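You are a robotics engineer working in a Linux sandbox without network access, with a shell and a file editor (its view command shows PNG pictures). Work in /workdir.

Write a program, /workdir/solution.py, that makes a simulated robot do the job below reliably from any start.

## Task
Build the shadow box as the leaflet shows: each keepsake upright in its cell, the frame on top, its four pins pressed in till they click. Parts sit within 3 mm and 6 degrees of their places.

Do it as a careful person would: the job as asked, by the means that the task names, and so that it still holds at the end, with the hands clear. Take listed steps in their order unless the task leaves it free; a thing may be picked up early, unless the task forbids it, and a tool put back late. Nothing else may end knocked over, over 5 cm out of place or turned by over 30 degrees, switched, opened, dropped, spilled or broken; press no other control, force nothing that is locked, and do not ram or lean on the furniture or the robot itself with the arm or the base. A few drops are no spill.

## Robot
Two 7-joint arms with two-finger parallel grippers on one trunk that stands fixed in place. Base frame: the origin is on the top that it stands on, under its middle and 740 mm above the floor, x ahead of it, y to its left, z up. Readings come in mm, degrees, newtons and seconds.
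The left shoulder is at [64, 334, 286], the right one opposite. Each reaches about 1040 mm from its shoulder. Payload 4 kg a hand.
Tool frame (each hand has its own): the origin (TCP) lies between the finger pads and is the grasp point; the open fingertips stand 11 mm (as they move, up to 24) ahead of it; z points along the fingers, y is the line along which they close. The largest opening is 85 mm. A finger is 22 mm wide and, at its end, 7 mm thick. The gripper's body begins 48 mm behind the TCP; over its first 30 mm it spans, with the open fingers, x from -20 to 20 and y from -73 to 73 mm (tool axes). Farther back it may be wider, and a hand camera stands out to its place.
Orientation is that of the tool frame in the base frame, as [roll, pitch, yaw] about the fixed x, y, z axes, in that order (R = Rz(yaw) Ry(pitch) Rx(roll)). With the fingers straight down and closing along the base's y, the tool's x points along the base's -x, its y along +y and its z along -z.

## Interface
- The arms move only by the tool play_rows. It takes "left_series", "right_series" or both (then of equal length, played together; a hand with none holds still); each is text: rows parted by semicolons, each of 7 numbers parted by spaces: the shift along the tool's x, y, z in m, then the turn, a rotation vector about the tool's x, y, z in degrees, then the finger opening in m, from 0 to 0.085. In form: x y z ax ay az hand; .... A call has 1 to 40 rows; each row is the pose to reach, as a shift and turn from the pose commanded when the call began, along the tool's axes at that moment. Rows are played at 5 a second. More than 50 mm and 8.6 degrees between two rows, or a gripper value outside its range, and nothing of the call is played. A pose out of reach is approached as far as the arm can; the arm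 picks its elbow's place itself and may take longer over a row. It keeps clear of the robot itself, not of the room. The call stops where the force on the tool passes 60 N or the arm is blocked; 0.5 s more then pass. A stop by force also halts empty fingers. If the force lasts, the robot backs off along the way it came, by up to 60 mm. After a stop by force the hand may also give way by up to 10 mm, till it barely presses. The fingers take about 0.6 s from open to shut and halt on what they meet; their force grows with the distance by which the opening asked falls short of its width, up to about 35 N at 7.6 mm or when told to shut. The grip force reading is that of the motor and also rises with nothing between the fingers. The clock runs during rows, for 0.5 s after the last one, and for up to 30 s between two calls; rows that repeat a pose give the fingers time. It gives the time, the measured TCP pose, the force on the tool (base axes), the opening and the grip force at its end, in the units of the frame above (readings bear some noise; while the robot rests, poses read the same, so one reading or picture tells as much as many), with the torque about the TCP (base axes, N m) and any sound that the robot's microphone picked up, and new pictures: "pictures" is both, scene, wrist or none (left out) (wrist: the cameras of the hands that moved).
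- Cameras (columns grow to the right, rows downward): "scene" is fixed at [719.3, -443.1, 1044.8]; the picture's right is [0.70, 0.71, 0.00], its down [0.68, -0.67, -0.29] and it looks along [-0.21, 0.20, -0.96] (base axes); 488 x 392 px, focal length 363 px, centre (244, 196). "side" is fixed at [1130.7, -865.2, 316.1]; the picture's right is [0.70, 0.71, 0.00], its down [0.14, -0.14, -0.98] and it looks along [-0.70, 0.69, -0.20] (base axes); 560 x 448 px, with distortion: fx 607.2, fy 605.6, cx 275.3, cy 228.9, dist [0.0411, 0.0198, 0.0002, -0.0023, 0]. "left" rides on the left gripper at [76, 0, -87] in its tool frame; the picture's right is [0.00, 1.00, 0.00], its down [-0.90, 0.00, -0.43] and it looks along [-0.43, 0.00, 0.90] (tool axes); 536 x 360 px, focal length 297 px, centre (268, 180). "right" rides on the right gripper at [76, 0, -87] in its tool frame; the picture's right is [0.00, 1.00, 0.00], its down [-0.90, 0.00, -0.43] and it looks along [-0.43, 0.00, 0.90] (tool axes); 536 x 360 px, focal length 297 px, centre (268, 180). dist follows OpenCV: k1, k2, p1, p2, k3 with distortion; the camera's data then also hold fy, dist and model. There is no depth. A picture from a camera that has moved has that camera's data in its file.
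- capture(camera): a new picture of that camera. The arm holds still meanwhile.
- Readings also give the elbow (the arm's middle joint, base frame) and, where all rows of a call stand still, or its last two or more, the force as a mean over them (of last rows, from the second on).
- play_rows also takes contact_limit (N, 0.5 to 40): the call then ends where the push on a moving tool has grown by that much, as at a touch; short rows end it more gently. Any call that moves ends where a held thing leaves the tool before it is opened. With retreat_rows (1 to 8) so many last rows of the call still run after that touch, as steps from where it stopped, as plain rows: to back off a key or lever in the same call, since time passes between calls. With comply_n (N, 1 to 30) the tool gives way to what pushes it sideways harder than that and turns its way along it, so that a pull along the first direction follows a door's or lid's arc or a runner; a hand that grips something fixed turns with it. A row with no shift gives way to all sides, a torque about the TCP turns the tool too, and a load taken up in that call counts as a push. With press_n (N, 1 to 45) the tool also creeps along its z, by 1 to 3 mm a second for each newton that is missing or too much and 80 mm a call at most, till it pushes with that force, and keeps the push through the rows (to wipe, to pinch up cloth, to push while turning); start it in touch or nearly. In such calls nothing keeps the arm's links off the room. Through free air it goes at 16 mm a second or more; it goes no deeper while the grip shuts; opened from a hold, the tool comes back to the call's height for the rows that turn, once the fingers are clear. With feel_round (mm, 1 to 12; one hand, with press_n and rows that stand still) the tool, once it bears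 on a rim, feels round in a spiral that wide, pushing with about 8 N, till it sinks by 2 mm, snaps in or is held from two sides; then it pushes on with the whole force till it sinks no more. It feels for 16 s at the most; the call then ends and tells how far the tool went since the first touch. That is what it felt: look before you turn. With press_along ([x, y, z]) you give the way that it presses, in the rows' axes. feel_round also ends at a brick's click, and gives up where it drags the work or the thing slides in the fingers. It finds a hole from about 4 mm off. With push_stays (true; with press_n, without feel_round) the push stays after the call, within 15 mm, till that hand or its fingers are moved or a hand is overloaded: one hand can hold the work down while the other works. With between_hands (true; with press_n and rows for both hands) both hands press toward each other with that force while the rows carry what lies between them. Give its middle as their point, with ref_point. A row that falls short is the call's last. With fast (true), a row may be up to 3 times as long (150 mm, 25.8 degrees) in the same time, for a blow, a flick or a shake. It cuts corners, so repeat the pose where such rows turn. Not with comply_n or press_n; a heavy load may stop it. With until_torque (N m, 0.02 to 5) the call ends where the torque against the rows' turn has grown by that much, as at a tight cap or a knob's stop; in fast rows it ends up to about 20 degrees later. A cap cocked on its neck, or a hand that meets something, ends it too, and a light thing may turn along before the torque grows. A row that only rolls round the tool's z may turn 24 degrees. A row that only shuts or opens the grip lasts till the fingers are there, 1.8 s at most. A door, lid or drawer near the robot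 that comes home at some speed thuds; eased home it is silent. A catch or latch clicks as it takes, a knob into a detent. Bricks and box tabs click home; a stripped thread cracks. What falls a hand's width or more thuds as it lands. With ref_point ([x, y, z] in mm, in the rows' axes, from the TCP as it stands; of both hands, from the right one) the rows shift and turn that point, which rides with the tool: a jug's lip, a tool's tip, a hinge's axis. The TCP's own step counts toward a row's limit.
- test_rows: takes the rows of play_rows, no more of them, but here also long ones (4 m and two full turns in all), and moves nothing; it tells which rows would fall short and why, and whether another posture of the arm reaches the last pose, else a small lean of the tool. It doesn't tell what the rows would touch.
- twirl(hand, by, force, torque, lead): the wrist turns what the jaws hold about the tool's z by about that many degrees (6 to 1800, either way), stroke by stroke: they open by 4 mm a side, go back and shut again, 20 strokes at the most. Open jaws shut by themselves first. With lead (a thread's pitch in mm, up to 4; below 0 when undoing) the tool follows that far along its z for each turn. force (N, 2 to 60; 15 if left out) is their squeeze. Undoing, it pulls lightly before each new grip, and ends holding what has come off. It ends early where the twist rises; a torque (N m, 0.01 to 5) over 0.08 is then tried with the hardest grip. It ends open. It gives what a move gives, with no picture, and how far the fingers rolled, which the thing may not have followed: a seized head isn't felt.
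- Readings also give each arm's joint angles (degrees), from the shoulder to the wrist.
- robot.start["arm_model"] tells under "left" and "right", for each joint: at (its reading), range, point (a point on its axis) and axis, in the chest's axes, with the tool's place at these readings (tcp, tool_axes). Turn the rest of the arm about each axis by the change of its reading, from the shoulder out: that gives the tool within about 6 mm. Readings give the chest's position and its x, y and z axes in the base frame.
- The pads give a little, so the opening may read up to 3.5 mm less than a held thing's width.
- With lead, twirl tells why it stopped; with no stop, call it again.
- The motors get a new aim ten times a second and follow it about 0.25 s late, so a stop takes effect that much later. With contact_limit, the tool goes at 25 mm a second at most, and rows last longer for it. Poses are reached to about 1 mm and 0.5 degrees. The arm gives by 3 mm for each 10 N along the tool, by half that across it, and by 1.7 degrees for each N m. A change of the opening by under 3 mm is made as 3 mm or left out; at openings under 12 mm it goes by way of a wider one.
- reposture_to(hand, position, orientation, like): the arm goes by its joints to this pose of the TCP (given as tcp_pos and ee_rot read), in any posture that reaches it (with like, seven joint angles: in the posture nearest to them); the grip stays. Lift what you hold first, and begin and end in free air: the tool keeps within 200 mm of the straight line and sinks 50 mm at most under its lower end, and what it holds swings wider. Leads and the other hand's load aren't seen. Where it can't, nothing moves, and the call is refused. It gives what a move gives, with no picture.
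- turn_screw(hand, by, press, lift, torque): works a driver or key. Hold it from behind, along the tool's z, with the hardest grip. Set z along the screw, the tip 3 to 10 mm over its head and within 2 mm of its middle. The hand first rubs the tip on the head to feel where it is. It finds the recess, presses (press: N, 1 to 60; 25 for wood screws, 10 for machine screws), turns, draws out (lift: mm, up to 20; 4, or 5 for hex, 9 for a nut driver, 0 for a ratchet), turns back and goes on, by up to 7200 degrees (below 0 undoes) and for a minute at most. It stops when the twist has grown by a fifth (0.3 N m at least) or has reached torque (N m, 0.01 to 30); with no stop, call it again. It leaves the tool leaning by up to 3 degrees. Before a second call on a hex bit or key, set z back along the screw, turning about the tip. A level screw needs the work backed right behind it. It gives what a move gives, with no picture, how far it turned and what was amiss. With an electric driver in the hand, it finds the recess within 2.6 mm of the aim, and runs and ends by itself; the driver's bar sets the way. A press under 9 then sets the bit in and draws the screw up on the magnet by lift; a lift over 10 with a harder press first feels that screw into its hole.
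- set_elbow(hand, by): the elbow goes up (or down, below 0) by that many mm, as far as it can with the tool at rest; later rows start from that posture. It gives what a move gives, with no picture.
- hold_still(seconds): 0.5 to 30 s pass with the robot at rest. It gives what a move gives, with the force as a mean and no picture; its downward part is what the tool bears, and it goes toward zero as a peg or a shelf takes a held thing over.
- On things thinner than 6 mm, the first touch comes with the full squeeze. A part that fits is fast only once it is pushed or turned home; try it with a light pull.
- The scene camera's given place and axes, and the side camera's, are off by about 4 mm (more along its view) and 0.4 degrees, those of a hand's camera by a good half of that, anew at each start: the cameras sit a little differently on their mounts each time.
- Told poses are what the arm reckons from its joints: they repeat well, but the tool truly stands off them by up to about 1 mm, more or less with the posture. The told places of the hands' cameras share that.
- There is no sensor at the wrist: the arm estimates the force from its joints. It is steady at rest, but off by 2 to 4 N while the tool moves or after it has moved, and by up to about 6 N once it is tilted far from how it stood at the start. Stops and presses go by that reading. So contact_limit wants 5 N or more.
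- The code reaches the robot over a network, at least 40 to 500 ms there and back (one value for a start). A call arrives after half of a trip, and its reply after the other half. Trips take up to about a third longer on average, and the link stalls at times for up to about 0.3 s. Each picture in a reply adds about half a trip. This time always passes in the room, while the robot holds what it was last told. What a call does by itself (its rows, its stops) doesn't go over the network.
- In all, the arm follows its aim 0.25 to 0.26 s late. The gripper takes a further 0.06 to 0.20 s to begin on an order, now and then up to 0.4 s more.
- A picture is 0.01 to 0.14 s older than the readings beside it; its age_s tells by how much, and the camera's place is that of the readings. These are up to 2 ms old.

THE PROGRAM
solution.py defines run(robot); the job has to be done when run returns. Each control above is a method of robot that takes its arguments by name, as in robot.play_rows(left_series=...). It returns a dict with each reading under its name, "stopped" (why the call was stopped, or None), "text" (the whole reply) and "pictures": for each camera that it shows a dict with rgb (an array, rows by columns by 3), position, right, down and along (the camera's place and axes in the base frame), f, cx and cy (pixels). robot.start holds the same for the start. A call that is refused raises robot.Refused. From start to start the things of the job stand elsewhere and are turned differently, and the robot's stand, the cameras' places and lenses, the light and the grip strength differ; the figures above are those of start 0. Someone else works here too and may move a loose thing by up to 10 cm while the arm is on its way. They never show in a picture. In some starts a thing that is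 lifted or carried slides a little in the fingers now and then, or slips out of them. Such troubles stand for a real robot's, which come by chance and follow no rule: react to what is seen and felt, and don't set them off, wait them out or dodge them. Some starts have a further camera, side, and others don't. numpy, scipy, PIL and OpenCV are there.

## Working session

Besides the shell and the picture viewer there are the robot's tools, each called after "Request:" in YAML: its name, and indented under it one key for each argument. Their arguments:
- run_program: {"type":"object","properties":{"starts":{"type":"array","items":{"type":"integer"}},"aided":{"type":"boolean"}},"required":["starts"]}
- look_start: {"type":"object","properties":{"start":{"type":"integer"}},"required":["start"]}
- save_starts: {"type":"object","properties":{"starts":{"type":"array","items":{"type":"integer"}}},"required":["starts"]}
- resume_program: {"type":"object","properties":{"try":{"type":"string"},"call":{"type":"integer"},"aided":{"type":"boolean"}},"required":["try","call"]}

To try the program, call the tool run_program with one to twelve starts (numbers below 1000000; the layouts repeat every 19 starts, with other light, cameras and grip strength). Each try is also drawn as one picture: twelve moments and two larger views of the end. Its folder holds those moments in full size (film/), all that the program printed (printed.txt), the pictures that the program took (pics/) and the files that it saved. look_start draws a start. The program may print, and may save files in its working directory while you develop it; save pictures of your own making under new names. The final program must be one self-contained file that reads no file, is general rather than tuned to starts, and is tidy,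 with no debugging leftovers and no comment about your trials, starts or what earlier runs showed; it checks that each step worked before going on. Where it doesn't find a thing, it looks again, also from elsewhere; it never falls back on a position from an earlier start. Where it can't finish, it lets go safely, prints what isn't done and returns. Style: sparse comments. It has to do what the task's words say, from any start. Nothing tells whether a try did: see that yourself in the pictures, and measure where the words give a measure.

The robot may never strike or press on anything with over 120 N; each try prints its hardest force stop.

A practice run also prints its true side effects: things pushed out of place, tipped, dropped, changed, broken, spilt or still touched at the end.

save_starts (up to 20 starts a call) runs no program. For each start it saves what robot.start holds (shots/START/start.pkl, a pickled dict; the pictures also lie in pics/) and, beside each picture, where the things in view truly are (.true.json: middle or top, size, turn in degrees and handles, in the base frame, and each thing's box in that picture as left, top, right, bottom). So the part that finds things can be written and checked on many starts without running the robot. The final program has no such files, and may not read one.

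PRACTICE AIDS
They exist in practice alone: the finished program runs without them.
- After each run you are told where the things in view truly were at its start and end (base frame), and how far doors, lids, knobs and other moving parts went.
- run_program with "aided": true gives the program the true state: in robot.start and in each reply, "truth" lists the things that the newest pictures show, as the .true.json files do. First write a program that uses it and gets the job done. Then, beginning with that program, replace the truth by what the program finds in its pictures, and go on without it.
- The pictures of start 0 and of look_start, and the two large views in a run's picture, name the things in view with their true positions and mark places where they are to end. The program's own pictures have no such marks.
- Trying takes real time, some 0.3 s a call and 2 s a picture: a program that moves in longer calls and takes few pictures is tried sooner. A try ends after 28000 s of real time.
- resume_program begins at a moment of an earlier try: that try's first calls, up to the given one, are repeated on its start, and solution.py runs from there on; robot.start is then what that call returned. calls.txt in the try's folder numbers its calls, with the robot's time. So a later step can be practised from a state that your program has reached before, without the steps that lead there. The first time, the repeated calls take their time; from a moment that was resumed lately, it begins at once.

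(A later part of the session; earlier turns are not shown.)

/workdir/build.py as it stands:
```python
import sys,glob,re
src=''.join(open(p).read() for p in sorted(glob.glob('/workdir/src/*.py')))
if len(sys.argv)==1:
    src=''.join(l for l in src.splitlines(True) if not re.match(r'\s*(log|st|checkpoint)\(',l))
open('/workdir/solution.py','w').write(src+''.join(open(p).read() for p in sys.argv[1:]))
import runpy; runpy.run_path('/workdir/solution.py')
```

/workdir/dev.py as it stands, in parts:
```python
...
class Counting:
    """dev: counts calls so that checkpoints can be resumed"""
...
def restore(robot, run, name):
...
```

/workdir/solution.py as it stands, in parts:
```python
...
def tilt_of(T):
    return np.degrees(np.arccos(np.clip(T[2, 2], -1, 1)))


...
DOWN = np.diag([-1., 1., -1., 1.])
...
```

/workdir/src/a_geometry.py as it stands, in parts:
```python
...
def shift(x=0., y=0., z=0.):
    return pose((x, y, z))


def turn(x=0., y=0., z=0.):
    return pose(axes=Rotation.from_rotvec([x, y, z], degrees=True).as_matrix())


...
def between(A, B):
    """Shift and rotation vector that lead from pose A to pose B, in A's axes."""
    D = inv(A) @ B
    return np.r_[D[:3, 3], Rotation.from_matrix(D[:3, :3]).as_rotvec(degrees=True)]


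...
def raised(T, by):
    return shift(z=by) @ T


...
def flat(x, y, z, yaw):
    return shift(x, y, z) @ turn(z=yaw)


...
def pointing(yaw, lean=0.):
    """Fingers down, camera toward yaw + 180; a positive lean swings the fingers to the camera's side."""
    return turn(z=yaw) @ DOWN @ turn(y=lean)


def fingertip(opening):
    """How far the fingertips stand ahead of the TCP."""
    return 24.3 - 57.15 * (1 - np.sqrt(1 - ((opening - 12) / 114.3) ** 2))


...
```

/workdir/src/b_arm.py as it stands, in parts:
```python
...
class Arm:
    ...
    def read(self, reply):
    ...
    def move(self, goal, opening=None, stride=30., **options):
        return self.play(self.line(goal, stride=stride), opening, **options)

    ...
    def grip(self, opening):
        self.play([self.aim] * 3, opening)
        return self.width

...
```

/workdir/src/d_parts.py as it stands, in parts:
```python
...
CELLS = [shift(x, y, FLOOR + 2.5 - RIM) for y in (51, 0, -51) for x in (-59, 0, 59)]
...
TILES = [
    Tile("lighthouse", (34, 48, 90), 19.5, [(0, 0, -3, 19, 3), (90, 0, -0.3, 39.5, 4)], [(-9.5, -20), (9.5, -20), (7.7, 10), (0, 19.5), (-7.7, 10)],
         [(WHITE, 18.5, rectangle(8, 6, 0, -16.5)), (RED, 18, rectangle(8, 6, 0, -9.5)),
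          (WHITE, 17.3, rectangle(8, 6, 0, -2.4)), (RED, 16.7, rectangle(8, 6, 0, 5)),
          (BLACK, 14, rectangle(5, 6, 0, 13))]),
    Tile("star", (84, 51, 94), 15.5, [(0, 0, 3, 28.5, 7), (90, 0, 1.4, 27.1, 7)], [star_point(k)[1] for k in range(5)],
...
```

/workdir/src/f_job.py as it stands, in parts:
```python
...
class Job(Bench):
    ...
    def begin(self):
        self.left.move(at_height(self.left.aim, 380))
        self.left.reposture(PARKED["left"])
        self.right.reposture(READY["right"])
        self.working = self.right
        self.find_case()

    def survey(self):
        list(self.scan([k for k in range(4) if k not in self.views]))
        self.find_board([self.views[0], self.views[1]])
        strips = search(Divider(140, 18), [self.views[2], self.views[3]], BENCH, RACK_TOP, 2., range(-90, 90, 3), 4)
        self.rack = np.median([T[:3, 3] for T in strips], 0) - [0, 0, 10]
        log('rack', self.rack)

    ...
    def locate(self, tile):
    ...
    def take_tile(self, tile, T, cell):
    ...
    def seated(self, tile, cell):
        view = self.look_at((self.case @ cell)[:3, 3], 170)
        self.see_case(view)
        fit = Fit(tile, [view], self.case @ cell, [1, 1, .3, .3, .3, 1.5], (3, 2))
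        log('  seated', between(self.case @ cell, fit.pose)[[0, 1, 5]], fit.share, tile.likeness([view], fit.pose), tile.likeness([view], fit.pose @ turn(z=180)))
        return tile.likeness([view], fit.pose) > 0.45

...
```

View /workdir/v/a.png

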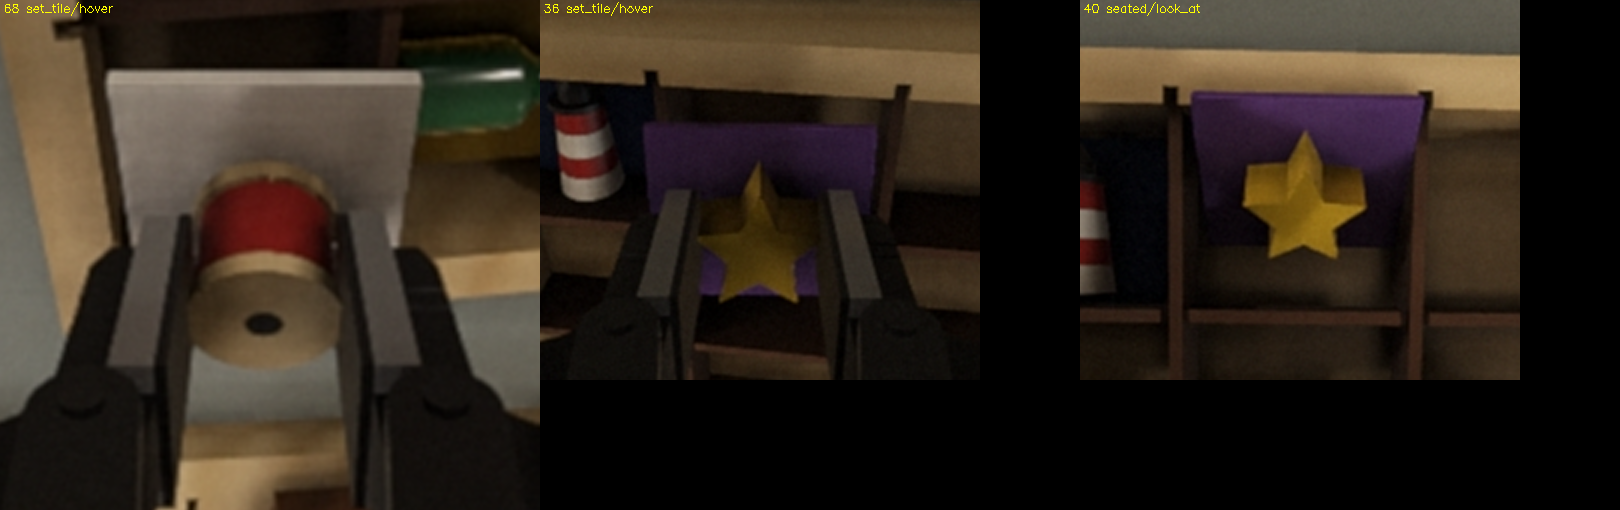

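```bash
cd /workdir && for s in 6 5 14 3 8 19; do echo "== $s"; awk '/^STEP/{n=$3} /STEP the lighthouse/{f=1} /STEP the frame/{f=0} f&&/  seen/{z=$0} f&&/in hand/{print n, $0; }' runs/034_start$s/log.txt | cut -c1-120; done
```

```text
== 6
lighthouse   in hand [ 0.38 -2.57 -1.38 -3.17  2.28 -0.46] 0.85 39.00 16.70
star   in hand [ 0.63 -2.09 -3.99 -4.67  0.6  -0.29] 0.97 36.00 27.20
star   in hand [-0.08 -0.03 -0.12 -0.38 -0.33 -0.06] 0.97 36.00 27.20
star   in hand [ 0.03  0.14  0.14  0.    0.25 -0.03] 0.95 35.00 27.20
star   in hand [-0.16  0.57  0.61  1.14 -0.14  0.72] 0.89 33.00 27.20
boat   in hand [-0.4  -0.46 -0.5  -1.76 -0.54 -0.29] 0.90 40.49 25.80
compass   in hand [ 0.17  0.73  0.19  0.81 -1.19 -0.35] 0.89 36.46 25.50
heart   in hand [-0.59 -1.43  2.07  2.77 -0.48 -0.53] 1.00 45.00 25.80
bottle   in hand [-0.58 -0.27  1.06  1.27 -1.19  0.65] 0.95 39.00 17.70
house   in hand [ 0.19  0.22  1.14 -0.59 -1.48 -0.02] 1.00 42.00 25.80
photo   in hand [ 0.51 -0.7   1.16 -0.69  0.94 -0.04] 1.00 35.00 24.10
spool   in hand [ 0.34 -7.52 -8.23 -4.6  -0.16 -0.04] 0.98 42.00 21.10
== 5
lighthouse   in hand [-0.06  4.56 -4.09  2.53 -0.1   1.35] 1.00 41.00 17.20
star   in hand [-0.03  0.64 -2.57  2.37  0.13  0.16] 0.84 36.00 27.50
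boat   in hand [ 0.31  0.    1.69 -2.5   1.35  1.63] 1.00 35.00 26.00
compass   in hand [ 0.5  -0.02  1.27 -0.35  0.29 -0.64] 0.77 31.41 25.60
heart   in hand [ 0.42 -1.4   1.47  2.43  0.09 -0.37] 0.98 43.00 26.00
bottle   in hand [ 0.34 -0.33  1.71  2.12 -1.25  0.06] 0.93 39.00 17.60
house   in hand [ 0.47 -0.06  1.85  0.12 -0.03 -0.27] 0.98 40.00 26.00
photo   in hand [-0.52 -0.26  0.01  0.18  1.67  0.32] 1.00 34.00 23.90
spool   in hand [ 2.44 -0.19 -2.75  0.7  -4.77  0.32] 1.00 36.00 22.90
== 14
lighthouse   in hand [ 0.54 -0.99 -1.19 -1.44  0.89 -2.16] 0.91 43.00 17.20
star   in hand [ 0.84  1.89 -2.11  3.23 -0.56  9.27] 1.00 42.00 27.50
boat   in hand [ 0.74 -0.55 -0.36 -1.19  2.03  0.45] 0.92 35.00 32.80
compass   in hand [-0.8  -1.27  3.54  0.15  1.35  0.45] 0.92 37.65 25.70
heart   in hand [-0.2  -1.04  0.42  2.78 -0.39  0.63] 1.00 44.00 26.00
bottle   in hand [ 0.23  0.31  1.38  1.87 -0.25 -0.17] 1.00 41.00 17.70
house   in hand [ 1.59 -0.33  0.89 -0.79 -2.93  1.68] 1.00 32.00 30.80
photo   in hand [-0.16  0.89 -0.11 -2.82  2.03 -1.18] 0.82 27.73 24.00
spool   in hand [ 2.55  0.4  -0.82  1.05 -1.82 -0.81] 0.94 29.00 23.10
spool   in hand [-1.99 -0.99  1.48 -1.56  2.07 -3.05] 0.97 30.00 23.10
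== 3
lighthouse   in hand [-0.16 -0.48 -1.77 -1.28  0.46 -0.26] 0.98 43.00 17.20
star   in hand [ 0.32 -1.14 -1.91 -2.32  1.36 -1.17] 1.00 37.00 27.60
boat   in hand [ 0.76 -0.23  0.81 -0.29  1.24  0.04] 0.94 33.00 32.80
compass   in hand [ 0.1   0.49  0.13 -0.83  0.37  0.1 ] 0.71 29.30 25.50
== 8
lighthouse   in hand [ 0.56  1.5  -1.53  3.62  0.17  2.  ] 0.93 40.00 16.60
star   in hand [-0.33  2.33 -5.62  3.7  -4.43  0.54] 0.83 35.00 26.60
== 19
lighthouse   in hand [-0.16  1.87 -3.96  0.25 -0.48 -0.46] 0.91 39.00 16.70
star   in hand [-0.14  0.32 -3.44  3.53 -0.94 -0.1 ] 0.98 41.00 27.40
boat   in hand [  0.15  -4.95  -0.53 -17.56   0.51  -1.63] 0.91 30.98 25.80
```

Request:
resume_program:
  try: "034_start5"
  call: 324

```text
start 5: the program ran to its end; ended at 629 s after 15 calls; force stops 0; side effects: sb spool is still touched; picture: runs/037_start5/film.png
truly, at the start (base frame, mm): keepsake case middle [496.0, -219.0, 18.0], turned -1.0 degrees; lighthouse tile middle [248.0, -205.0, 19.0], turned -3.0 degrees; star tile middle [333.0, -128.0, 17.0], turned 0.0 degrees; boat tile middle [165.0, -299.0, 18.0], turned 103.0 degrees; compass tile middle [138.0, -103.0, 17.0], turned -22.0 degrees; heart tile middle [333.0, -282.0, 18.0], turned 2.0 degrees; bottle tile middle [248.0, -128.0, 18.0], turned -2.0 degrees; house tile middle [248.0, -282.0, 18.0], turned 1.0 degrees; photo tile middle [333.0, -205.0, 17.0], turned -3.0 degrees; spool tile middle [117.0, -198.0, 19.0], turned 38.0 degrees; long divider middle [751.0, -328.0, 17.0], turned 1.0 degrees; short divider middle [750.0, -262.0, 17.0], turned 1.0 degrees; long divider middle [750.0, -295.0, 17.0], turned 1.0 degrees; short divider middle [749.0, -229.0, 17.0],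 turned 1.0 degrees; glazed frame middle [747.0, -118.0, 20.0], turned 1.0 degrees; corner pin middle [182.0, -238.0, 15.0], turned -174.0 degrees
truly, at the end (base frame, mm): keepsake case middle [446.0, -186.0, 18.0], turned 6.0 degrees; lighthouse tile middle [382.0, -141.0, 17.0], turned 5.0 degrees; star tile middle [440.0, -135.0, 15.0], turned 6.0 degrees; boat tile middle [498.0, -130.0, 16.0], turned 6.0 degrees; compass tile middle [387.0, -192.0, 15.0], turned 6.0 degrees; heart tile middle [445.0, -186.0, 16.0], turned 6.0 degrees; bottle tile middle [504.0, -180.0, 16.0], turned 6.0 degrees; house tile middle [392.0, -242.0, 16.0], turned 6.0 degrees; photo tile middle [452.0, -236.0, 15.0], turned 8.0 degrees; spool tile middle [84.0, -203.0, 19.0], turned 42.0 degrees; long divider middle [443.0, -160.0, 19.0], turned -174.0 degrees; short divider middle [475.0, -182.0, 19.0], turned 96.0 degrees; long divider middle [448.0, -211.0, 19.0], turned 6.0 degrees; short divider middle [416.0, -189.0, 19.0], turned 96.0 degrees; glazed frame middle [747.0, -117.0, 20.0], turned 1.0 degrees; corner pin middle [155.0, -236.0, 15.0], turned -80.0 degrees
23 23.5 1.5 []
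22 23.5 2.2 []
21 23.5 5.6 []
20 23.5 10.1 []
19 23.1 12.0 []
18 23.1 15.0 []
17 23.1 18.5 []
15 22.9 23.0 []
```

```bash
cd /workdir && cat > exp.py <<'E'
def run(robot):
    job = restore(robot, '034_start6', 6)
    arm = job.right
    arm.read(robot.start); arm.aim = arm.at; arm.opening = 36
    T = flat(193, -168, 10.5, 0)
    for way, y, tip, lean, roll in ((0,0,8,20,0),(0,0,8,20,4),(0,0,8,20,-4),(0,0,10,20,0),(0,0,13,20,0),(0,0,5.5,20,0),(0,4,8,20,0),(0,-4,8,20,0),(0,0,8,10,0),(0,0,8,0,0),(0,0,1.2,0,0),(0,0,8,30,0),(0,0,8,20,0),(25,0,8,20,0)):
        G = T @ shift(0, y, tip) @ pointing(270 + way, lean) @ turn(x=roll) @ shift(z=-fingertip(24))
        if norm(between(arm.aim, G)[3:]) > 90: G = T @ shift(0, y, tip) @ pointing(90 + way, lean) @ turn(x=roll) @ shift(z=-fingertip(24))
        arm.move(raised(G, 3), 34, stride=4); arm.move(G, 34, stride=2)
        w = arm.grip(22.2)
        print(way, y, tip, lean, roll, arm.at[:3, 3], w, arm.reply["right_grip_force"], [l for l in arm.reply["text"].split("\n") if "heard" in l])
        arm.grip(34)
E
python3 build.py dev.py exp.py
```

```text
(no output)
```

Request:
resume_program:
  try: "034_start6"
  call: 307

```text
start 6: the program ran to its end; ended at 640 s after 56 calls; force stops 0; side effects: none; picture: runs/038_start6/film.png
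truly, at the start (base frame, mm): keepsake case middle [555.0, -192.0, 18.0], turned 0.0 degrees; lighthouse tile middle [298.0, -205.0, 19.0], turned -3.0 degrees; star tile middle [414.0, -114.0, 17.0], turned 106.0 degrees; boat tile middle [191.0, -311.0, 18.0], turned -146.0 degrees; compass tile middle [274.0, -107.0, 17.0], turned 112.0 degrees; heart tile middle [383.0, -282.0, 18.0], turned 2.0 degrees; bottle tile middle [297.0, 30.0, 10.0], turned 70.0 degrees; house tile middle [298.0, -282.0, 18.0], turned 1.0 degrees; photo tile middle [409.0, -203.0, 17.0], turned -97.0 degrees; spool tile middle [193.0, -168.0, 20.0], turned 180.0 degrees; long divider middle [785.0, -331.0, 17.0], turned 0.0 degrees; short divider middle [785.0, -265.0, 17.0], turned 0.0 degrees; long divider middle [785.0, -298.0, 17.0], turned 0.0 degrees; short divider middle [785.0, -232.0, 17.0], turned 0.0 degrees; glazed frame middle [785.0, -121.0, 20.0], turned 0.0 degrees; corner pin middle [223.0, -52.0, 27.0], turned -90.0 degrees
truly, at the end (base frame, mm): keepsake case middle [560.0, -184.0, 18.0], turned 0.0 degrees; lighthouse tile middle [503.0, -134.0, 17.0], turned 0.0 degrees; star tile middle [562.0, -130.0, 28.0], turned 0.0 degrees; boat tile middle [619.0, -134.0, 16.0], turned 0.0 degrees; compass tile middle [501.0, -184.0, 15.0], turned 0.0 degrees; heart tile middle [561.0, -183.0, 16.0], turned 0.0 degrees; bottle tile middle [620.0, -184.0, 16.0], turned -1.0 degrees; house tile middle [501.0, -234.0, 16.0], turned -1.0 degrees; photo tile middle [560.0, -234.0, 15.0], turned 0.0 degrees; spool tile middle [204.0, -168.0, 20.0], turned 180.0 degrees; long divider middle [560.0, -209.0, 19.0], turned 0.0 degrees; short divider middle [590.0, -184.0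, 19.0], turned 90.0 degrees; long divider middle [561.0, -158.0, 19.0], turned 0.0 degrees; short divider middle [531.0, -184.0, 19.0], turned 90.0 degrees; glazed frame middle [785.0, -121.0, 20.0], turned 0.0 degrees; corner pin middle [223.0, -52.0, 27.0], turned -90.0 degrees
0 0 8 20 0 [ 193.1 -166.4   42.7] 23.5 3.5 []
0 0 8 20 4 [ 193.1 -166.4   42.6] 23.5 2.8 []
0 0 8 20 -4 [ 193.1 -166.4   42.6] 23.5 3.2 []
0 0 10 20 0 [ 192.9 -166.4   42.3] 23.5 3.2 []
0 0 13 20 0 [ 194.5 -165.1   42.8] 23.5 3.6 []
0 0 5.5 20 0 [ 194.7 -164.3   43.8] 23.5 3.5 []
0 4 8 20 0 [ 196.7 -162.9   43.7] 23.5 3.1 []
0 -4 8 20 0 [ 198.6 -161.6   45.7] 23.5 3.1 []
0 0 8 10 0 [ 199.9 -159.9   45.5] 23.5 3.8 []
0 0 8 0 0 [ 199.2 -160.8   45.5] 23.5 3.2 []
0 0 1.2 0 0 [ 198.6 -161.7   43.2] 23.5 3.2 []
0 0 8 30 0 [ 200.1 -160.6   43.8] 23.5 3.1 []
0 0 8 20 0 [ 201.5 -158.5   44.9] 23.5 2.5 []
25 0 8 20 0 [ 203.9 -158.    45.3] 23.5 2.7 []
```

```bash
cd /workdir && head -8 runs/038_start6/trace.txt | cut -c1-400
```

```text
302 574.2 right at [ 193.4 -161.1   41.6] rot [-180.0, 17.4, 90.2] q [ 24.6  47.1 -55.2 133.7  55.9  52.9 -34.4] F [-1.4 -1.2  2. ] w 36.0 []
303 575.4 right at [ 193.1 -166.6   42.8] rot [179.9, 3.7, 90.2] q [ 14.   40.9 -56.8 145.   71.5  37.2 -42.3] F [-0.8 -1.7  1.8] w 33.3 ['right hand out of reach, approached as far as the arm can: row 3 (row 3: joint 4 at its end (1 is at the shoulder); short by 2.0 mm and 5.0 degrees)']
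304 576.5 right at [ 193.1 -166.4   42.7] rot [-180.0, 3.7, 90.2] q [  8.5  49.8 -69.2 144.8  74.4  49.3 -48.2] F [ 0.2 -0.3  0.3] w 33.3 ['right hand out of reach, approached as far as the arm can: row 1 (row 1: joint 4 at its end (1 is at the shoulder); short by 2.0 mm and 4.0 degrees)']
305 577.9 right at [ 193.1 -166.4   42.7] rot [-180.0, 3.7, 90.2] q [  8.5  49.8 -69.2 144.8  74.4  49.2 -48.2] F [ 0.3 -0.4  0.5] w 23.5 []
306 579.3 right at [ 193.1 -166.4   42.7] rot [-180.0, 3.7, 90.2] q [  8.5  49.8 -69.1 144.8  74.4  49.2 -48.2] F [ 0.4 -0.4  0.3] w 34.0 []
307 580.1 right at [ 193.1 -166.4   42.7] rot [-180.0, 3.7, 90.2] q [  8.5  49.8 -69.1 144.8  74.4  49.2 -48.2] F [ 0.3 -0.3  0.3] w 34.0 ['right hand out of reach, approached as far as the arm can: row 1 (row 1: joint 4 at its end (1 is at the shoulder); short by 3.0 mm and 6.0 degrees)']
308 580.9 right at [ 193.1 -166.4   42.7] rot [-180.0, 3.7, 90.2] q [  8.5  49.8 -69.1 144.8  74.4  49.2 -48.2] F [ 0.3 -0.3  0.4] w 34.0 ['right hand out of reach, approached as far as the arm can: row 1 (row 1: joint 4 at its end (1 is at the shoulder); short by 2.0 mm and 4.0 degrees)']
309 582.4 right at [ 193.1 -166.4   42.6] rot [-180.0, 3.7, 90.2] q [  8.5  49.8 -69.1 144.8  74.4  49.2 -48.2] F [ 0.3 -0.3  0.4] w 23.5 []
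```

```bash
cd /workdir && sed -i 's/for way, y, tip, lean, roll in .*/for way, y, tip, lean, roll in ((0,0,8,-17.4,0),(0,0,10,-17.4,0),(0,0,12,-17.4,0),(0,0,14,-17.4,0),(0,0,6,-17.4,0),(0,0,7,-17.4,0),(0,0,9,-17.4,0),(0,3,8,-17.4,0),(0,-3,8,-17.4,0),(0,0,8,-17.4,4),(0,0,8,-17.4,-4),(0,0,8,-12,0),(0,0,8,-25,0),(0,0,8,-32,0),(0,0,8,-17.4,0)):/' exp.py; python3 build.py dev.py exp.py
```

```text
(no output)
```

Request:
resume_program:
  try: "034_start6"
  call: 307

```text
start 6: the program ran to its end; ended at 648 s after 60 calls; force stops 0; side effects: none; picture: runs/039_start6/film.png
truly, at the start (base frame, mm): keepsake case middle [555.0, -192.0, 18.0], turned 0.0 degrees; lighthouse tile middle [298.0, -205.0, 19.0], turned -3.0 degrees; star tile middle [414.0, -114.0, 17.0], turned 106.0 degrees; boat tile middle [191.0, -311.0, 18.0], turned -146.0 degrees; compass tile middle [274.0, -107.0, 17.0], turned 112.0 degrees; heart tile middle [383.0, -282.0, 18.0], turned 2.0 degrees; bottle tile middle [297.0, 30.0, 10.0], turned 70.0 degrees; house tile middle [298.0, -282.0, 18.0], turned 1.0 degrees; photo tile middle [409.0, -203.0, 17.0], turned -97.0 degrees; spool tile middle [193.0, -168.0, 20.0], turned 180.0 degrees; long divider middle [785.0, -331.0, 17.0], turned 0.0 degrees; short divider middle [785.0, -265.0, 17.0], turned 0.0 degrees; long divider middle [785.0, -298.0, 17.0], turned 0.0 degrees; short divider middle [785.0, -232.0, 17.0], turned 0.0 degrees; glazed frame middle [785.0, -121.0, 20.0], turned 0.0 degrees; corner pin middle [223.0, -52.0, 27.0], turned -90.0 degrees
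truly, at the end (base frame, mm): keepsake case middle [560.0, -184.0, 18.0], turned 0.0 degrees; lighthouse tile middle [503.0, -134.0, 17.0], turned 0.0 degrees; star tile middle [562.0, -130.0, 28.0], turned 0.0 degrees; boat tile middle [619.0, -134.0, 16.0], turned 0.0 degrees; compass tile middle [501.0, -184.0, 15.0], turned 0.0 degrees; heart tile middle [561.0, -183.0, 16.0], turned 0.0 degrees; bottle tile middle [620.0, -184.0, 16.0], turned -1.0 degrees; house tile middle [501.0, -234.0, 16.0], turned -1.0 degrees; photo tile middle [560.0, -234.0, 15.0], turned 0.0 degrees; spool tile middle [193.0, -168.0, 20.0], turned 180.0 degrees; long divider middle [560.0, -209.0, 19.0], turned 0.0 degrees; short divider middle [590.0, -184.0, 19.0], turned 90.0 degrees; long divider middle [561.0, -158.0, 19.0], turned 0.0 degrees; short divider middle [531.0, -184.0, 19.0], turned 90.0 degrees; glazed frame middle [785.0, -121.0, 20.0], turned 0.0 degrees; corner pin middle [223.0, -52.0, 27.0], turned -90.0 degrees
0 0 8 -17.4 0 [ 192.7 -160.8   41. ] 23.5 3.5 []
0 0 10 -17.4 0 [ 192.6 -160.7   43.3] 23.5 2.9 []
0 0 12 -17.4 0 [ 192.6 -160.7   45.1] 23.5 3.7 []
0 0 14 -17.4 0 [ 192.7 -160.6   47.4] 23.5 3.4 []
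0 0 6 -17.4 0 [ 192.6 -160.6   39. ] 23.5 2.7 []
0 0 7 -17.4 0 [ 192.9 -160.9   40. ] 23.5 3.4 []
0 0 9 -17.4 0 [ 192.6 -160.8   42. ] 23.5 3.2 []
0 3 8 -17.4 0 [ 192.6 -157.5   41.4] 23.5 3.0 []
0 -3 8 -17.4 0 [ 192.8 -163.4   41.3] 23.5 3.0 []
0 0 8 -17.4 4 [ 194.7 -161.1   40.8] 23.5 2.8 []
0 0 8 -17.4 -4 [ 191.1 -160.5   40.8] 23.5 3.3 []
0 0 8 -12 0 [ 192.5 -163.2   41.8] 23.5 2.7 []
0 0 8 -25 0 [ 192.9 -157.6   39.9] 23.5 3.5 []
0 0 8 -32 0 [ 193.  -155.2   38.1] 23.5 3.7 []
0 0 8 -17.4 0 [ 192.9 -160.9   41.3] 23.5 3.2 []
```

```bash
cd /workdir && sed -i 's/for way, y, tip, lean, roll in .*/for way, y, tip, lean, roll in ((0,0,8,-17.4,5),(0,0,8,-17.4,-5),(0,0,8,-17.4,2.5),(0,0,5.5,-17.4,0),(0,0,13,-17.4,0),(0,0,8,-32,0),(0,3,8,-17.4,0),(0,-3,8,-17.4,0),(0,0,10,-17.4,0),(0,0,8,-12,0),(0,0,8,-17.4,0)):/; s/arm.grip(22.2)/arm.grip(15)/' exp.py; python3 build.py dev.py exp.py
```

```text
(no output)
```

Request:
resume_program:
  try: "034_start6"
  call: 307

```text
start 6: the program ran to its end; ended at 635 s after 44 calls; force stops 0; side effects: sb spool broken; picture: runs/040_start6/film.png
truly, at the start (base frame, mm): keepsake case middle [555.0, -192.0, 18.0], turned 0.0 degrees; lighthouse tile middle [298.0, -205.0, 19.0], turned -3.0 degrees; star tile middle [414.0, -114.0, 17.0], turned 106.0 degrees; boat tile middle [191.0, -311.0, 18.0], turned -146.0 degrees; compass tile middle [274.0, -107.0, 17.0], turned 112.0 degrees; heart tile middle [383.0, -282.0, 18.0], turned 2.0 degrees; bottle tile middle [297.0, 30.0, 10.0], turned 70.0 degrees; house tile middle [298.0, -282.0, 18.0], turned 1.0 degrees; photo tile middle [409.0, -203.0, 17.0], turned -97.0 degrees; spool tile middle [193.0, -168.0, 20.0], turned 180.0 degrees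; long divider middle [785.0, -331.0, 17.0], turned 0.0 degrees; short divider middle [785.0, -265.0, 17.0], turned 0.0 degrees; long divider middle [785.0, -298.0, 17.0], turned 0.0 degrees; short divider middle [785.0, -232.0, 17.0], turned 0.0 degrees; glazed frame middle [785.0, -121.0, 20.0], turned 0.0 degrees; corner pin middle [223.0, -52.0, 27.0], turned -90.0 degrees
truly, at the end (base frame, mm): keepsake case middle [560.0, -184.0, 18.0], turned 0.0 degrees; lighthouse tile middle [503.0, -134.0, 17.0], turned 0.0 degrees; star tile middle [562.0, -130.0, 28.0], turned 0.0 degrees; boat tile middle [619.0, -134.0, 16.0], turned 0.0 degrees; compass tile middle [501.0, -184.0, 15.0], turned 0.0 degrees; heart tile middle [561.0, -183.0, 16.0], turned 0.0 degrees; bottle tile middle [620.0, -184.0, 16.0], turned -1.0 degrees; house tile middle [501.0, -234.0, 16.0], turned -1.0 degrees; photo tile middle [560.0, -234.0, 15.0], turned 0.0 degrees; spool tile middle [193.0, -169.0, 20.0], turned 180.0 degrees; long divider middle [560.0, -209.0, 19.0], turned 0.0 degrees; short divider middle [590.0, -184.0, 19.0], turned 90.0 degrees; long divider middle [561.0, -158.0, 19.0], turned 0.0 degrees; short divider middle [531.0, -184.0, 19.0], turned 90.0 degrees; glazed frame middle [785.0, -121.0, 20.0], turned 0.0 degrees; corner pin middle [223.0, -52.0, 27.0], turned -90.0 degrees
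0 0 8 -17.4 5 [ 194.8 -160.8   40.9] 21.8 27.6 ['heard: crack']
0 0 8 -17.4 -5 [ 190.2 -161.4   40.5] 21.8 26.0 []
0 0 8 -17.4 2.5 [ 193.6 -161.3   40.8] 21.8 20.2 []
0 0 5.5 -17.4 0 [ 192.1 -161.2   38. ] 21.1 20.5 []
0 0 13 -17.4 0 [ 192.  -161.4   45.7] 21.1 20.5 []
0 0 8 -32 0 [ 192.5 -155.8   37.9] 21.8 20.6 []
0 3 8 -17.4 0 [ 192.8 -158.4   40.1] 21.8 20.4 []
0 -3 8 -17.4 0 [ 192.5 -164.4   40.3] 21.1 23.0 []
0 0 10 -17.4 0 [ 192.3 -161.1   42.6] 21.8 20.5 []
0 0 8 -12 0 [ 192.3 -163.7   40.7] 21.8 20.2 []
0 0 8 -17.4 0 [ 192.6 -161.1   41. ] 21.1 19.8 []
```

```bash
cd /workdir && grep -n '"spool"' runs/022_start17/solution.py | cut -c1-200; awk '/^spool|STEP the spool/{f=1} f' runs/022_start17/log.txt | head -8 | cut -c1-170; cat > exp.py <<'E'
def run(robot):
    job = restore(robot, '034_start5', 6)
    arm = job.left
    arm.read(robot.start); arm.aim = arm.at; arm.opening = 36
    T = shift(86.1, -202.9, 9.2)
    tips = arm.at @ shift(z=fingertip(24))
    G0 = arm.at
    base = tips @ turn(y=20)
    print(tilt_of(base @ DOWN), tilt_of(tips @ turn(y=-20) @ DOWN))
    base = min((tips @ turn(y=a) for a in (20, -20)), key=lambda B: abs(tilt_of(B @ DOWN) - 13))
    for way in (30, 60, 75, 90):
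        G = base @ turn(z=-way) @ shift(z=-fingertip(24))
        ok = arm.move(G, 36, stride=3)
        w = arm.grip(15)
        print(way, ok, arm.at[:3, 3], w, arm.reply["left_grip_force"], [l for l in arm.reply["text"].split("\n") if "heard" in l])
        arm.grip(36)
E
python3 build.py dev.py exp.py
```

```text
709:    Tile("spool", (190, 172, 158), 21.5, [(0, 0, 0, 24, 8), (90, 0, 0, 24, 10)], disc(12),
972:            if tile.name == "spool" and abs(between(T, fit.pose)[5]) > 90:
spool
  located [ 107.69 -211.5     8.18  155.93    1.17] 0.72
  plan right 2.89 2.25 24
  seen [ 109.01 -212.44    8.26  -22.58   10.44] 0.93 0.94 0.98
  plan right 3.33 2.25 24
  seen [ 109.05 -212.35    8.25  -22.53   10.37] 0.95 0.95 1.00
   gripped t 627.30 at [ 108.2 -203.    37.9] err [-0.58 -0.05  0.15 -0.07  0.12  0.12] F [ 1.7 -1.2 -0.5] w 22.90  
  in hand [ 0.03  1.9  -1.73  3.35  0.16  0.23] 1.00 41.00 0.54
```

Request:
resume_program:
  try: "034_start5"
  call: 324

```text
start 5: the program ran to its end; ended at 626 s after 12 calls; force stops 0; side effects: none; picture: runs/041_start5/film.png
truly, at the start (base frame, mm): keepsake case middle [496.0, -219.0, 18.0], turned -1.0 degrees; lighthouse tile middle [248.0, -205.0, 19.0], turned -3.0 degrees; star tile middle [333.0, -128.0, 17.0], turned 0.0 degrees; boat tile middle [165.0, -299.0, 18.0], turned 103.0 degrees; compass tile middle [138.0, -103.0, 17.0], turned -22.0 degrees; heart tile middle [333.0, -282.0, 18.0], turned 2.0 degrees; bottle tile middle [248.0, -128.0, 18.0], turned -2.0 degrees; house tile middle [248.0, -282.0, 18.0], turned 1.0 degrees; photo tile middle [333.0, -205.0, 17.0], turned -3.0 degrees; spool tile middle [117.0, -198.0, 19.0], turned 38.0 degrees; long divider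 middle [751.0, -328.0, 17.0], turned 1.0 degrees; short divider middle [750.0, -262.0, 17.0], turned 1.0 degrees; long divider middle [750.0, -295.0, 17.0], turned 1.0 degrees; short divider middle [749.0, -229.0, 17.0], turned 1.0 degrees; glazed frame middle [747.0, -118.0, 20.0], turned 1.0 degrees; corner pin middle [182.0, -238.0, 15.0], turned -174.0 degrees
truly, at the end (base frame, mm): keepsake case middle [446.0, -186.0, 18.0], turned 6.0 degrees; lighthouse tile middle [382.0, -141.0, 17.0], turned 5.0 degrees; star tile middle [440.0, -135.0, 15.0], turned 6.0 degrees; boat tile middle [498.0, -130.0, 16.0], turned 6.0 degrees; compass tile middle [387.0, -192.0, 15.0], turned 6.0 degrees; heart tile middle [445.0, -186.0, 16.0], turned 6.0 degrees; bottle tile middle [504.0, -180.0, 16.0], turned 6.0 degrees; house tile middle [392.0, -242.0, 16.0], turned 6.0 degrees; photo tile middle [452.0, -236.0, 15.0], turned 8.0 degrees; spool tile middle [84.0, -203.0, 19.0], turned 43.0 degrees; long divider middle [443.0, -160.0, 19.0], turned -174.0 degrees; short divider middle [475.0, -182.0, 19.0], turned 96.0 degrees; long divider middle [448.0, -211.0, 19.0], turned 6.0 degrees; short divider middle [416.0, -189.0, 19.0], turned 96.0 degrees; glazed frame middle [747.0, -117.0, 20.0], turned 1.0 degrees; corner pin middle [155.0, -236.0, 15.0], turned -80.0 degrees
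13.505292414969826 28.699739745971712
30 True [  78.  -204.8   42.6] 22.9 25.1 []
60 False [  78.8 -205.1   41.9] 22.9 26.4 []
75 False [  78.8 -205.1   41.9] 22.9 22.6 []
90 False [  78.7 -205.2   41.9] 22.9 22.8 []
```

```bash
cd /workdir
cat > exp.py <<'E'
def run(robot):
    job = Job(Counting(robot))
    job.begin(); job.survey()
    def take(goal, width, play):
        arm = job.working
        arm.move(raised(goal, 22), width + play, stride=6)
        arm.move(goal, stride=5, contact_limit=10)
        out = []
        for ask in (23.4, 23, 22.6, 22.2, 21.8, 21.2, 20, 18, 15):
            w = arm.grip(ask)
            out.append((ask, w, arm.reply[arm.side + "_grip_force"], "CRACK" if "crack" in arm.reply["text"] else ""))
            if "crack" in arm.reply["text"]: break
            arm.grip(30)
        print(arm.side, round(tilt_of(goal @ DOWN)), out)
    job.take = take
    T = job.locate(TILES[8])
    job.take_tile(TILES[8], T, CELLS[8])
E
python3 build.py dev.py exp.py
```

```text
(no output)
```

Request:
run_program:
  starts: [25,24,0,8,16]

```text
start 25: the program ran to its end; ended at 62 s after 34 calls; force stops 0; side effects: sb spool broken; sb spool is still touched; picture: runs/042_start25/film.png
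truly, at the start (base frame, mm): keepsake case middle [555.0, -192.0, 18.0], turned 0.0 degrees; lighthouse tile middle [298.0, -205.0, 19.0], turned -3.0 degrees; star tile middle [414.0, -114.0, 17.0], turned 106.0 degrees; boat tile middle [191.0, -311.0, 18.0], turned -146.0 degrees; compass tile middle [274.0, -107.0, 17.0], turned 112.0 degrees; heart tile middle [383.0, -282.0, 18.0], turned 2.0 degrees; bottle tile middle [297.0, 30.0, 10.0], turned 70.0 degrees; house tile middle [298.0, -282.0, 18.0], turned 1.0 degrees; photo tile middle [409.0, -203.0, 17.0], turned -97.0 degrees; spool tile middle [193.0, -168.0, 20.0], turned 180.0 degrees; long divider middle [785.0, -331.0, 17.0], turned 0.0 degrees; short divider middle [785.0, -265.0, 17.0], turned 0.0 degrees; long divider middle [785.0, -298.0, 17.0], turned 0.0 degrees; short divider middle [785.0, -232.0, 17.0], turned 0.0 degrees; glazed frame middle [785.0, -121.0, 20.0], turned 0.0 degrees; corner pin middle [223.0, -52.0, 27.0], turned -90.0 degrees
truly, at the end (base frame, mm): keepsake case middle [555.0, -192.0, 18.0], turned 0.0 degrees; lighthouse tile middle [298.0, -205.0, 19.0], turned -3.0 degrees; star tile middle [414.0, -114.0, 17.0], turned 106.0 degrees; boat tile middle [191.0, -311.0, 18.0], turned -146.0 degrees; compass tile middle [274.0, -107.0, 17.0], turned 112.0 degrees; heart tile middle [383.0, -282.0, 18.0], turned 2.0 degrees; bottle tile middle [297.0, 30.0, 10.0], turned 70.0 degrees; house tile middle [298.0, -282.0, 18.0], turned 1.0 degrees; photo tile middle [409.0, -203.0, 17.0], turned -97.0 degrees; spool tile middle [192.0, -168.0, 20.0], turned 179.0 degrees; long divider middle [785.0, -331.0, 17.0], turned 0.0 degrees; short divider middle [785.0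, -265.0, 17.0], turned 0.0 degrees; long divider middle [785.0, -298.0, 17.0], turned 0.0 degrees; short divider middle [785.0, -232.0, 17.0], turned 0.0 degrees; glazed frame middle [785.0, -121.0, 20.0], turned 0.0 degrees; corner pin middle [223.0, -52.0, 27.0], turned -90.0 degrees
right 17 [(23.4, 23.9, 0.1, ''), (23, 23.7, 2.2, ''), (22.6, 23.7, 3.9, ''), (22.2, 23.7, 3.7, ''), (21.8, 22.8, 2.5, ''), (21.2, 21.6, 0.4, 'CRACK')]

start 24: the program ran to its end; ended at 72 s after 40 calls; force stops 0; side effects: sb spool broken; sb spool is still touched; picture: runs/042_start24/film.png
truly, at the start (base frame, mm): keepsake case middle [496.0, -219.0, 18.0], turned -1.0 degrees; lighthouse tile middle [248.0, -205.0, 19.0], turned -3.0 degrees; star tile middle [333.0, -128.0, 17.0], turned 0.0 degrees; boat tile middle [165.0, -299.0, 18.0], turned 103.0 degrees; compass tile middle [138.0, -103.0, 17.0], turned -22.0 degrees; heart tile middle [333.0, -282.0, 18.0], turned 2.0 degrees; bottle tile middle [248.0, -128.0, 18.0], turned -2.0 degrees; house tile middle [248.0, -282.0, 18.0], turned 1.0 degrees; photo tile middle [333.0, -205.0, 17.0], turned -3.0 degrees; spool tile middle [117.0, -198.0, 19.0], turned 38.0 degrees; long divider middle [751.0, -328.0, 17.0], turned 1.0 degrees; short divider middle [750.0, -262.0, 17.0], turned 1.0 degrees; long divider middle [750.0, -295.0, 17.0], turned 1.0 degrees; short divider middle [749.0, -229.0, 17.0], turned 1.0 degrees; glazed frame middle [747.0, -118.0, 20.0], turned 1.0 degrees; corner pin middle [182.0, -238.0, 15.0], turned -174.0 degrees
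truly, at the end (base frame, mm): keepsake case middle [496.0, -219.0, 18.0], turned -1.0 degrees; lighthouse tile middle [248.0, -205.0, 19.0], turned -3.0 degrees; star tile middle [333.0, -128.0, 17.0], turned 0.0 degrees; boat tile middle [165.0, -299.0, 18.0], turned 103.0 degrees; compass tile middle [138.0, -103.0, 17.0], turned -22.0 degrees; heart tile middle [333.0, -282.0, 18.0], turned 2.0 degrees; bottle tile middle [248.0, -128.0, 18.0], turned -2.0 degrees; house tile middle [248.0, -282.0, 18.0], turned 1.0 degrees; photo tile middle [333.0, -205.0, 17.0], turned -3.0 degrees; spool tile middle [117.0, -198.0, 19.0], turned 38.0 degrees; long divider middle [751.0, -328.0, 17.0], turned 1.0 degrees; short divider middle [750.0, -262.0, 17.0], turned 1.0 degrees; long divider middle [750.0, -295.0, 17.0], turned 1.0 degrees; short divider middle [749.0, -229.0, 17.0], turned 1.0 degrees; glazed frame middle [747.0, -118.0, 20.0], turned 1.0 degrees; corner pin middle [182.0, -241.0, 15.0], turned -86.0 degrees
right 20 [(23.4, 24.1, 1.2, ''), (23, 23.5, 3.1, ''), (22.6, 23.5, 3.9, ''), (22.2, 23.5, 3.7, ''), (21.8, 23.5, 8.2, ''), (21.2, 23.5, 10.0, ''), (20, 23.2, 16.9, ''), (18, 22.9, 28.3, ''), (15, 21.2, 35.4, 'CRACK')]

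start 0: the program ran to its end; ended at 80 s after 44 calls; force stops 0; side effects: none; picture: runs/042_start0/film.png
truly, at the start (base frame, mm): keepsake case middle [508.0, -192.0, 18.0], turned 0.0 degrees; lighthouse tile middle [239.0, -167.0, 19.0], turned -72.0 degrees; star tile middle [349.0, -108.0, 17.0], turned -5.0 degrees; boat tile middle [150.0, -320.0, 17.0], turned 105.0 degrees; compass tile middle [163.0, -128.0, 17.0], turned -1.0 degrees; heart tile middle [333.0, -282.0, 18.0], turned 2.0 degrees; bottle tile middle [196.0, 47.0, 10.0], turned -98.0 degrees; house tile middle [242.0, -296.0, 18.0], turned -141.0 degrees; photo tile middle [333.0, -205.0, 17.0], turned -3.0 degrees; spool tile middle [130.0, -228.0, 20.0], turned -99.0 degrees; long divider middle [746.0, -340.0, 17.0], turned 0.0 degrees; short divider middle [746.0, -274.0, 17.0], turned 0.0 degrees; long divider middle [746.0, -307.0, 17.0], turned 0.0 degrees; short divider middle [746.0, -241.0, 17.0], turned 0.0 degrees; glazed frame middle [737.0, -95.0, 20.0], turned -7.0 degrees; corner pin middle [142.0, -74.0, 15.0], turned 168.0 degrees
truly, at the end (base frame, mm): keepsake case middle [508.0, -192.0, 18.0], turned 0.0 degrees; lighthouse tile middle [239.0, -167.0, 19.0], turned -72.0 degrees; star tile middle [349.0, -108.0, 17.0], turned -5.0 degrees; boat tile middle [150.0, -320.0, 17.0], turned 105.0 degrees; compass tile middle [163.0, -128.0, 17.0], turned -1.0 degrees; heart tile middle [333.0, -282.0, 18.0], turned 2.0 degrees; bottle tile middle [196.0, 47.0, 10.0], turned -98.0 degrees; house tile middle [242.0, -296.0, 18.0], turned -141.0 degrees; photo tile middle [333.0, -205.0, 17.0], turned -3.0 degrees; spool tile middle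 [130.0, -225.0, 20.0], turned -99.0 degrees; long divider middle [746.0, -340.0, 17.0], turned 0.0 degrees; short divider middle [746.0, -274.0, 17.0], turned 0.0 degrees; long divider middle [746.0, -307.0, 17.0], turned 0.0 degrees; short divider middle [746.0, -241.0, 17.0], turned 0.0 degrees; glazed frame middle [737.0, -95.0, 20.0], turned -7.0 degrees; corner pin middle [141.0, -77.0, 15.0], turned -106.0 degrees
left 28 [(23.4, 23.8, 0.7, ''), (23, 23.8, 2.3, ''), (22.6, 23.8, 3.0, ''), (22.2, 23.8, 3.5, ''), (21.8, 23.8, 4.4, ''), (21.2, 23.8, 6.3, ''), (20, 23.8, 10.3, ''), (18, 23.8, 17.5, ''), (15, 23.0, 32.6, '')]

start 8: the program ran to its end; ended at 70 s after 40 calls; force stops 0; side effects: sb spool broken; sb spool is still touched; picture: runs/042_start8/film.png
truly, at the start (base frame, mm): keepsake case middle [502.0, -207.0, 18.0], turned 0.0 degrees; lighthouse tile middle [248.0, -205.0, 19.0], turned -3.0 degrees; star tile middle [333.0, -128.0, 17.0], turned 0.0 degrees; boat tile middle [156.0, -320.0, 17.0], turned -69.0 degrees; compass tile middle [127.0, -122.0, 17.0], turned -111.0 degrees; heart tile middle [340.0, -316.0, 18.0], turned -57.0 degrees; bottle tile middle [248.0, -128.0, 18.0], turned -2.0 degrees; house tile middle [248.0, -282.0, 18.0], turned 1.0 degrees; photo tile middle [333.0, -205.0, 17.0], turned -3.0 degrees; spool tile middle [137.0, -237.0, 20.0], turned 154.0 degrees; long divider middle [737.0, -330.0, 17.0], turned 1.0 degrees; short divider middle [736.0, -264.0, 17.0], turned 1.0 degrees; long divider middle [737.0, -297.0, 17.0], turned 1.0 degrees; short divider middle [735.0, -231.0, 17.0], turned 1.0 degrees; glazed frame middle [733.0, -120.0, 20.0], turned 1.0 degrees; corner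 pin middle [195.0, -157.0, 15.0], turned -56.0 degrees
truly, at the end (base frame, mm): keepsake case middle [502.0, -207.0, 18.0], turned 0.0 degrees; lighthouse tile middle [248.0, -205.0, 19.0], turned -3.0 degrees; star tile middle [333.0, -128.0, 17.0], turned 0.0 degrees; boat tile middle [156.0, -321.0, 17.0], turned -69.0 degrees; compass tile middle [127.0, -122.0, 17.0], turned -110.0 degrees; heart tile middle [340.0, -316.0, 18.0], turned -57.0 degrees; bottle tile middle [248.0, -128.0, 18.0], turned -2.0 degrees; house tile middle [248.0, -282.0, 18.0], turned 1.0 degrees; photo tile middle [333.0, -205.0, 17.0], turned -3.0 degrees; spool tile middle [134.0, -238.0, 20.0], turned 154.0 degrees; long divider middle [737.0, -330.0, 17.0], turned 1.0 degrees; short divider middle [736.0, -264.0, 17.0], turned 1.0 degrees; long divider middle [737.0, -297.0, 17.0], turned 1.0 degrees; short divider middle [735.0, -231.0, 17.0], turned 1.0 degrees; glazed frame middle [733.0, -120.0, 20.0], turned 1.0 degrees; corner pin middle [195.0, -160.0, 15.0], turned -87.0 degrees
right 28 [(23.4, 23.7, 0.7, ''), (23, 23.3, 9.4, ''), (22.6, 23.7, 6.3, ''), (22.2, 22.9, 0.4, ''), (21.8, 22.9, 2.2, ''), (21.2, 22.6, 3.9, ''), (20, 22.6, 5.2, ''), (18, 21.8, 14.4, ''), (15, 21.5, 28.5, 'CRACK')]

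start 16: the program ran to its end; ended at 68 s after 41 calls; force stops 0; side effects: sb spool is still touched; picture: runs/042_start16/film.png
truly, at the start (base frame, mm): keepsake case middle [563.0, -182.0, 18.0], turned -2.0 degrees; lighthouse tile middle [298.0, -205.0, 19.0], turned -3.0 degrees; star tile middle [402.0, -76.0, 19.0], turned 19.0 degrees; boat tile middle [192.0, -304.0, 18.0], turned -64.0 degrees; compass tile middle [266.0, -115.0, 17.0], turned -31.0 degrees; heart tile middle [383.0, -282.0, 18.0], turned 2.0 degrees; bottle tile middle [310.0, 5.0, 10.0], turned -103.0 degrees; house tile middle [310.0, -307.0, 18.0], turned 93.0 degrees; photo tile middle [407.0, -205.0, 17.0], turned -176.0 degrees; spool tile middle [213.0, -205.0, 20.0], turned 0.0 degrees; long divider middle [792.0, -318.0, 17.0], turned 0.0 degrees; short divider middle [792.0, -252.0, 17.0], turned 0.0 degrees; long divider middle [792.0, -285.0, 17.0], turned 0.0 degrees; short divider middle [792.0, -219.0, 17.0], turned 0.0 degrees; glazed frame middle [793.0, -108.0, 20.0], turned 0.0 degrees; corner pin middle [168.0, -72.0, 9.0], turned 176.0 degrees
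truly, at the end (base frame, mm): keepsake case middle [563.0, -182.0, 18.0], turned -2.0 degrees; lighthouse tile middle [298.0, -205.0, 19.0], turned -3.0 degrees; star tile middle [403.0, -77.0, 19.0], turned 19.0 degrees; boat tile middle [192.0, -304.0, 18.0], turned -64.0 degrees; compass tile middle [266.0, -115.0, 17.0], turned -31.0 degrees; heart tile middle [383.0, -282.0, 18.0], turned 2.0 degrees; bottle tile middle [310.0, 5.0, 10.0], turned -103.0 degrees; house tile middle [310.0, -307.0, 18.0], turned 93.0 degrees; photo tile middle [407.0, -205.0, 17.0], turned -176.0 degrees; spool tile middle [210.0, -206.0, 20.0], turned -3.0 degrees; long divider middle [792.0, -318.0, 17.0], turned 0.0 degrees; short divider middle [792.0, -252.0, 17.0], turned 0.0 degrees; long divider middle [792.0, -285.0, 17.0], turned 0.0 degrees; short divider middle [792.0, -219.0, 17.0], turned 0.0 degrees; glazed frame middle [793.0, -108.0, 20.0], turned 0.0 degrees; corner pin middle [168.0, -72.0, 9.0], turned -179.0 degrees
right 17 [(23.4, 24.1, 0.2, ''), (23, 23.7, 1.6, ''), (22.6, 23.7, 3.4, ''), (22.2, 23.7, 4.3, ''), (21.8, 23.7, 3.6, ''), (21.2, 23.7, 7.6, ''), (20, 23.3, 12.4, ''), (18, 23.3, 26.0, ''), (15, 21.5, 39.9, '')]
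```

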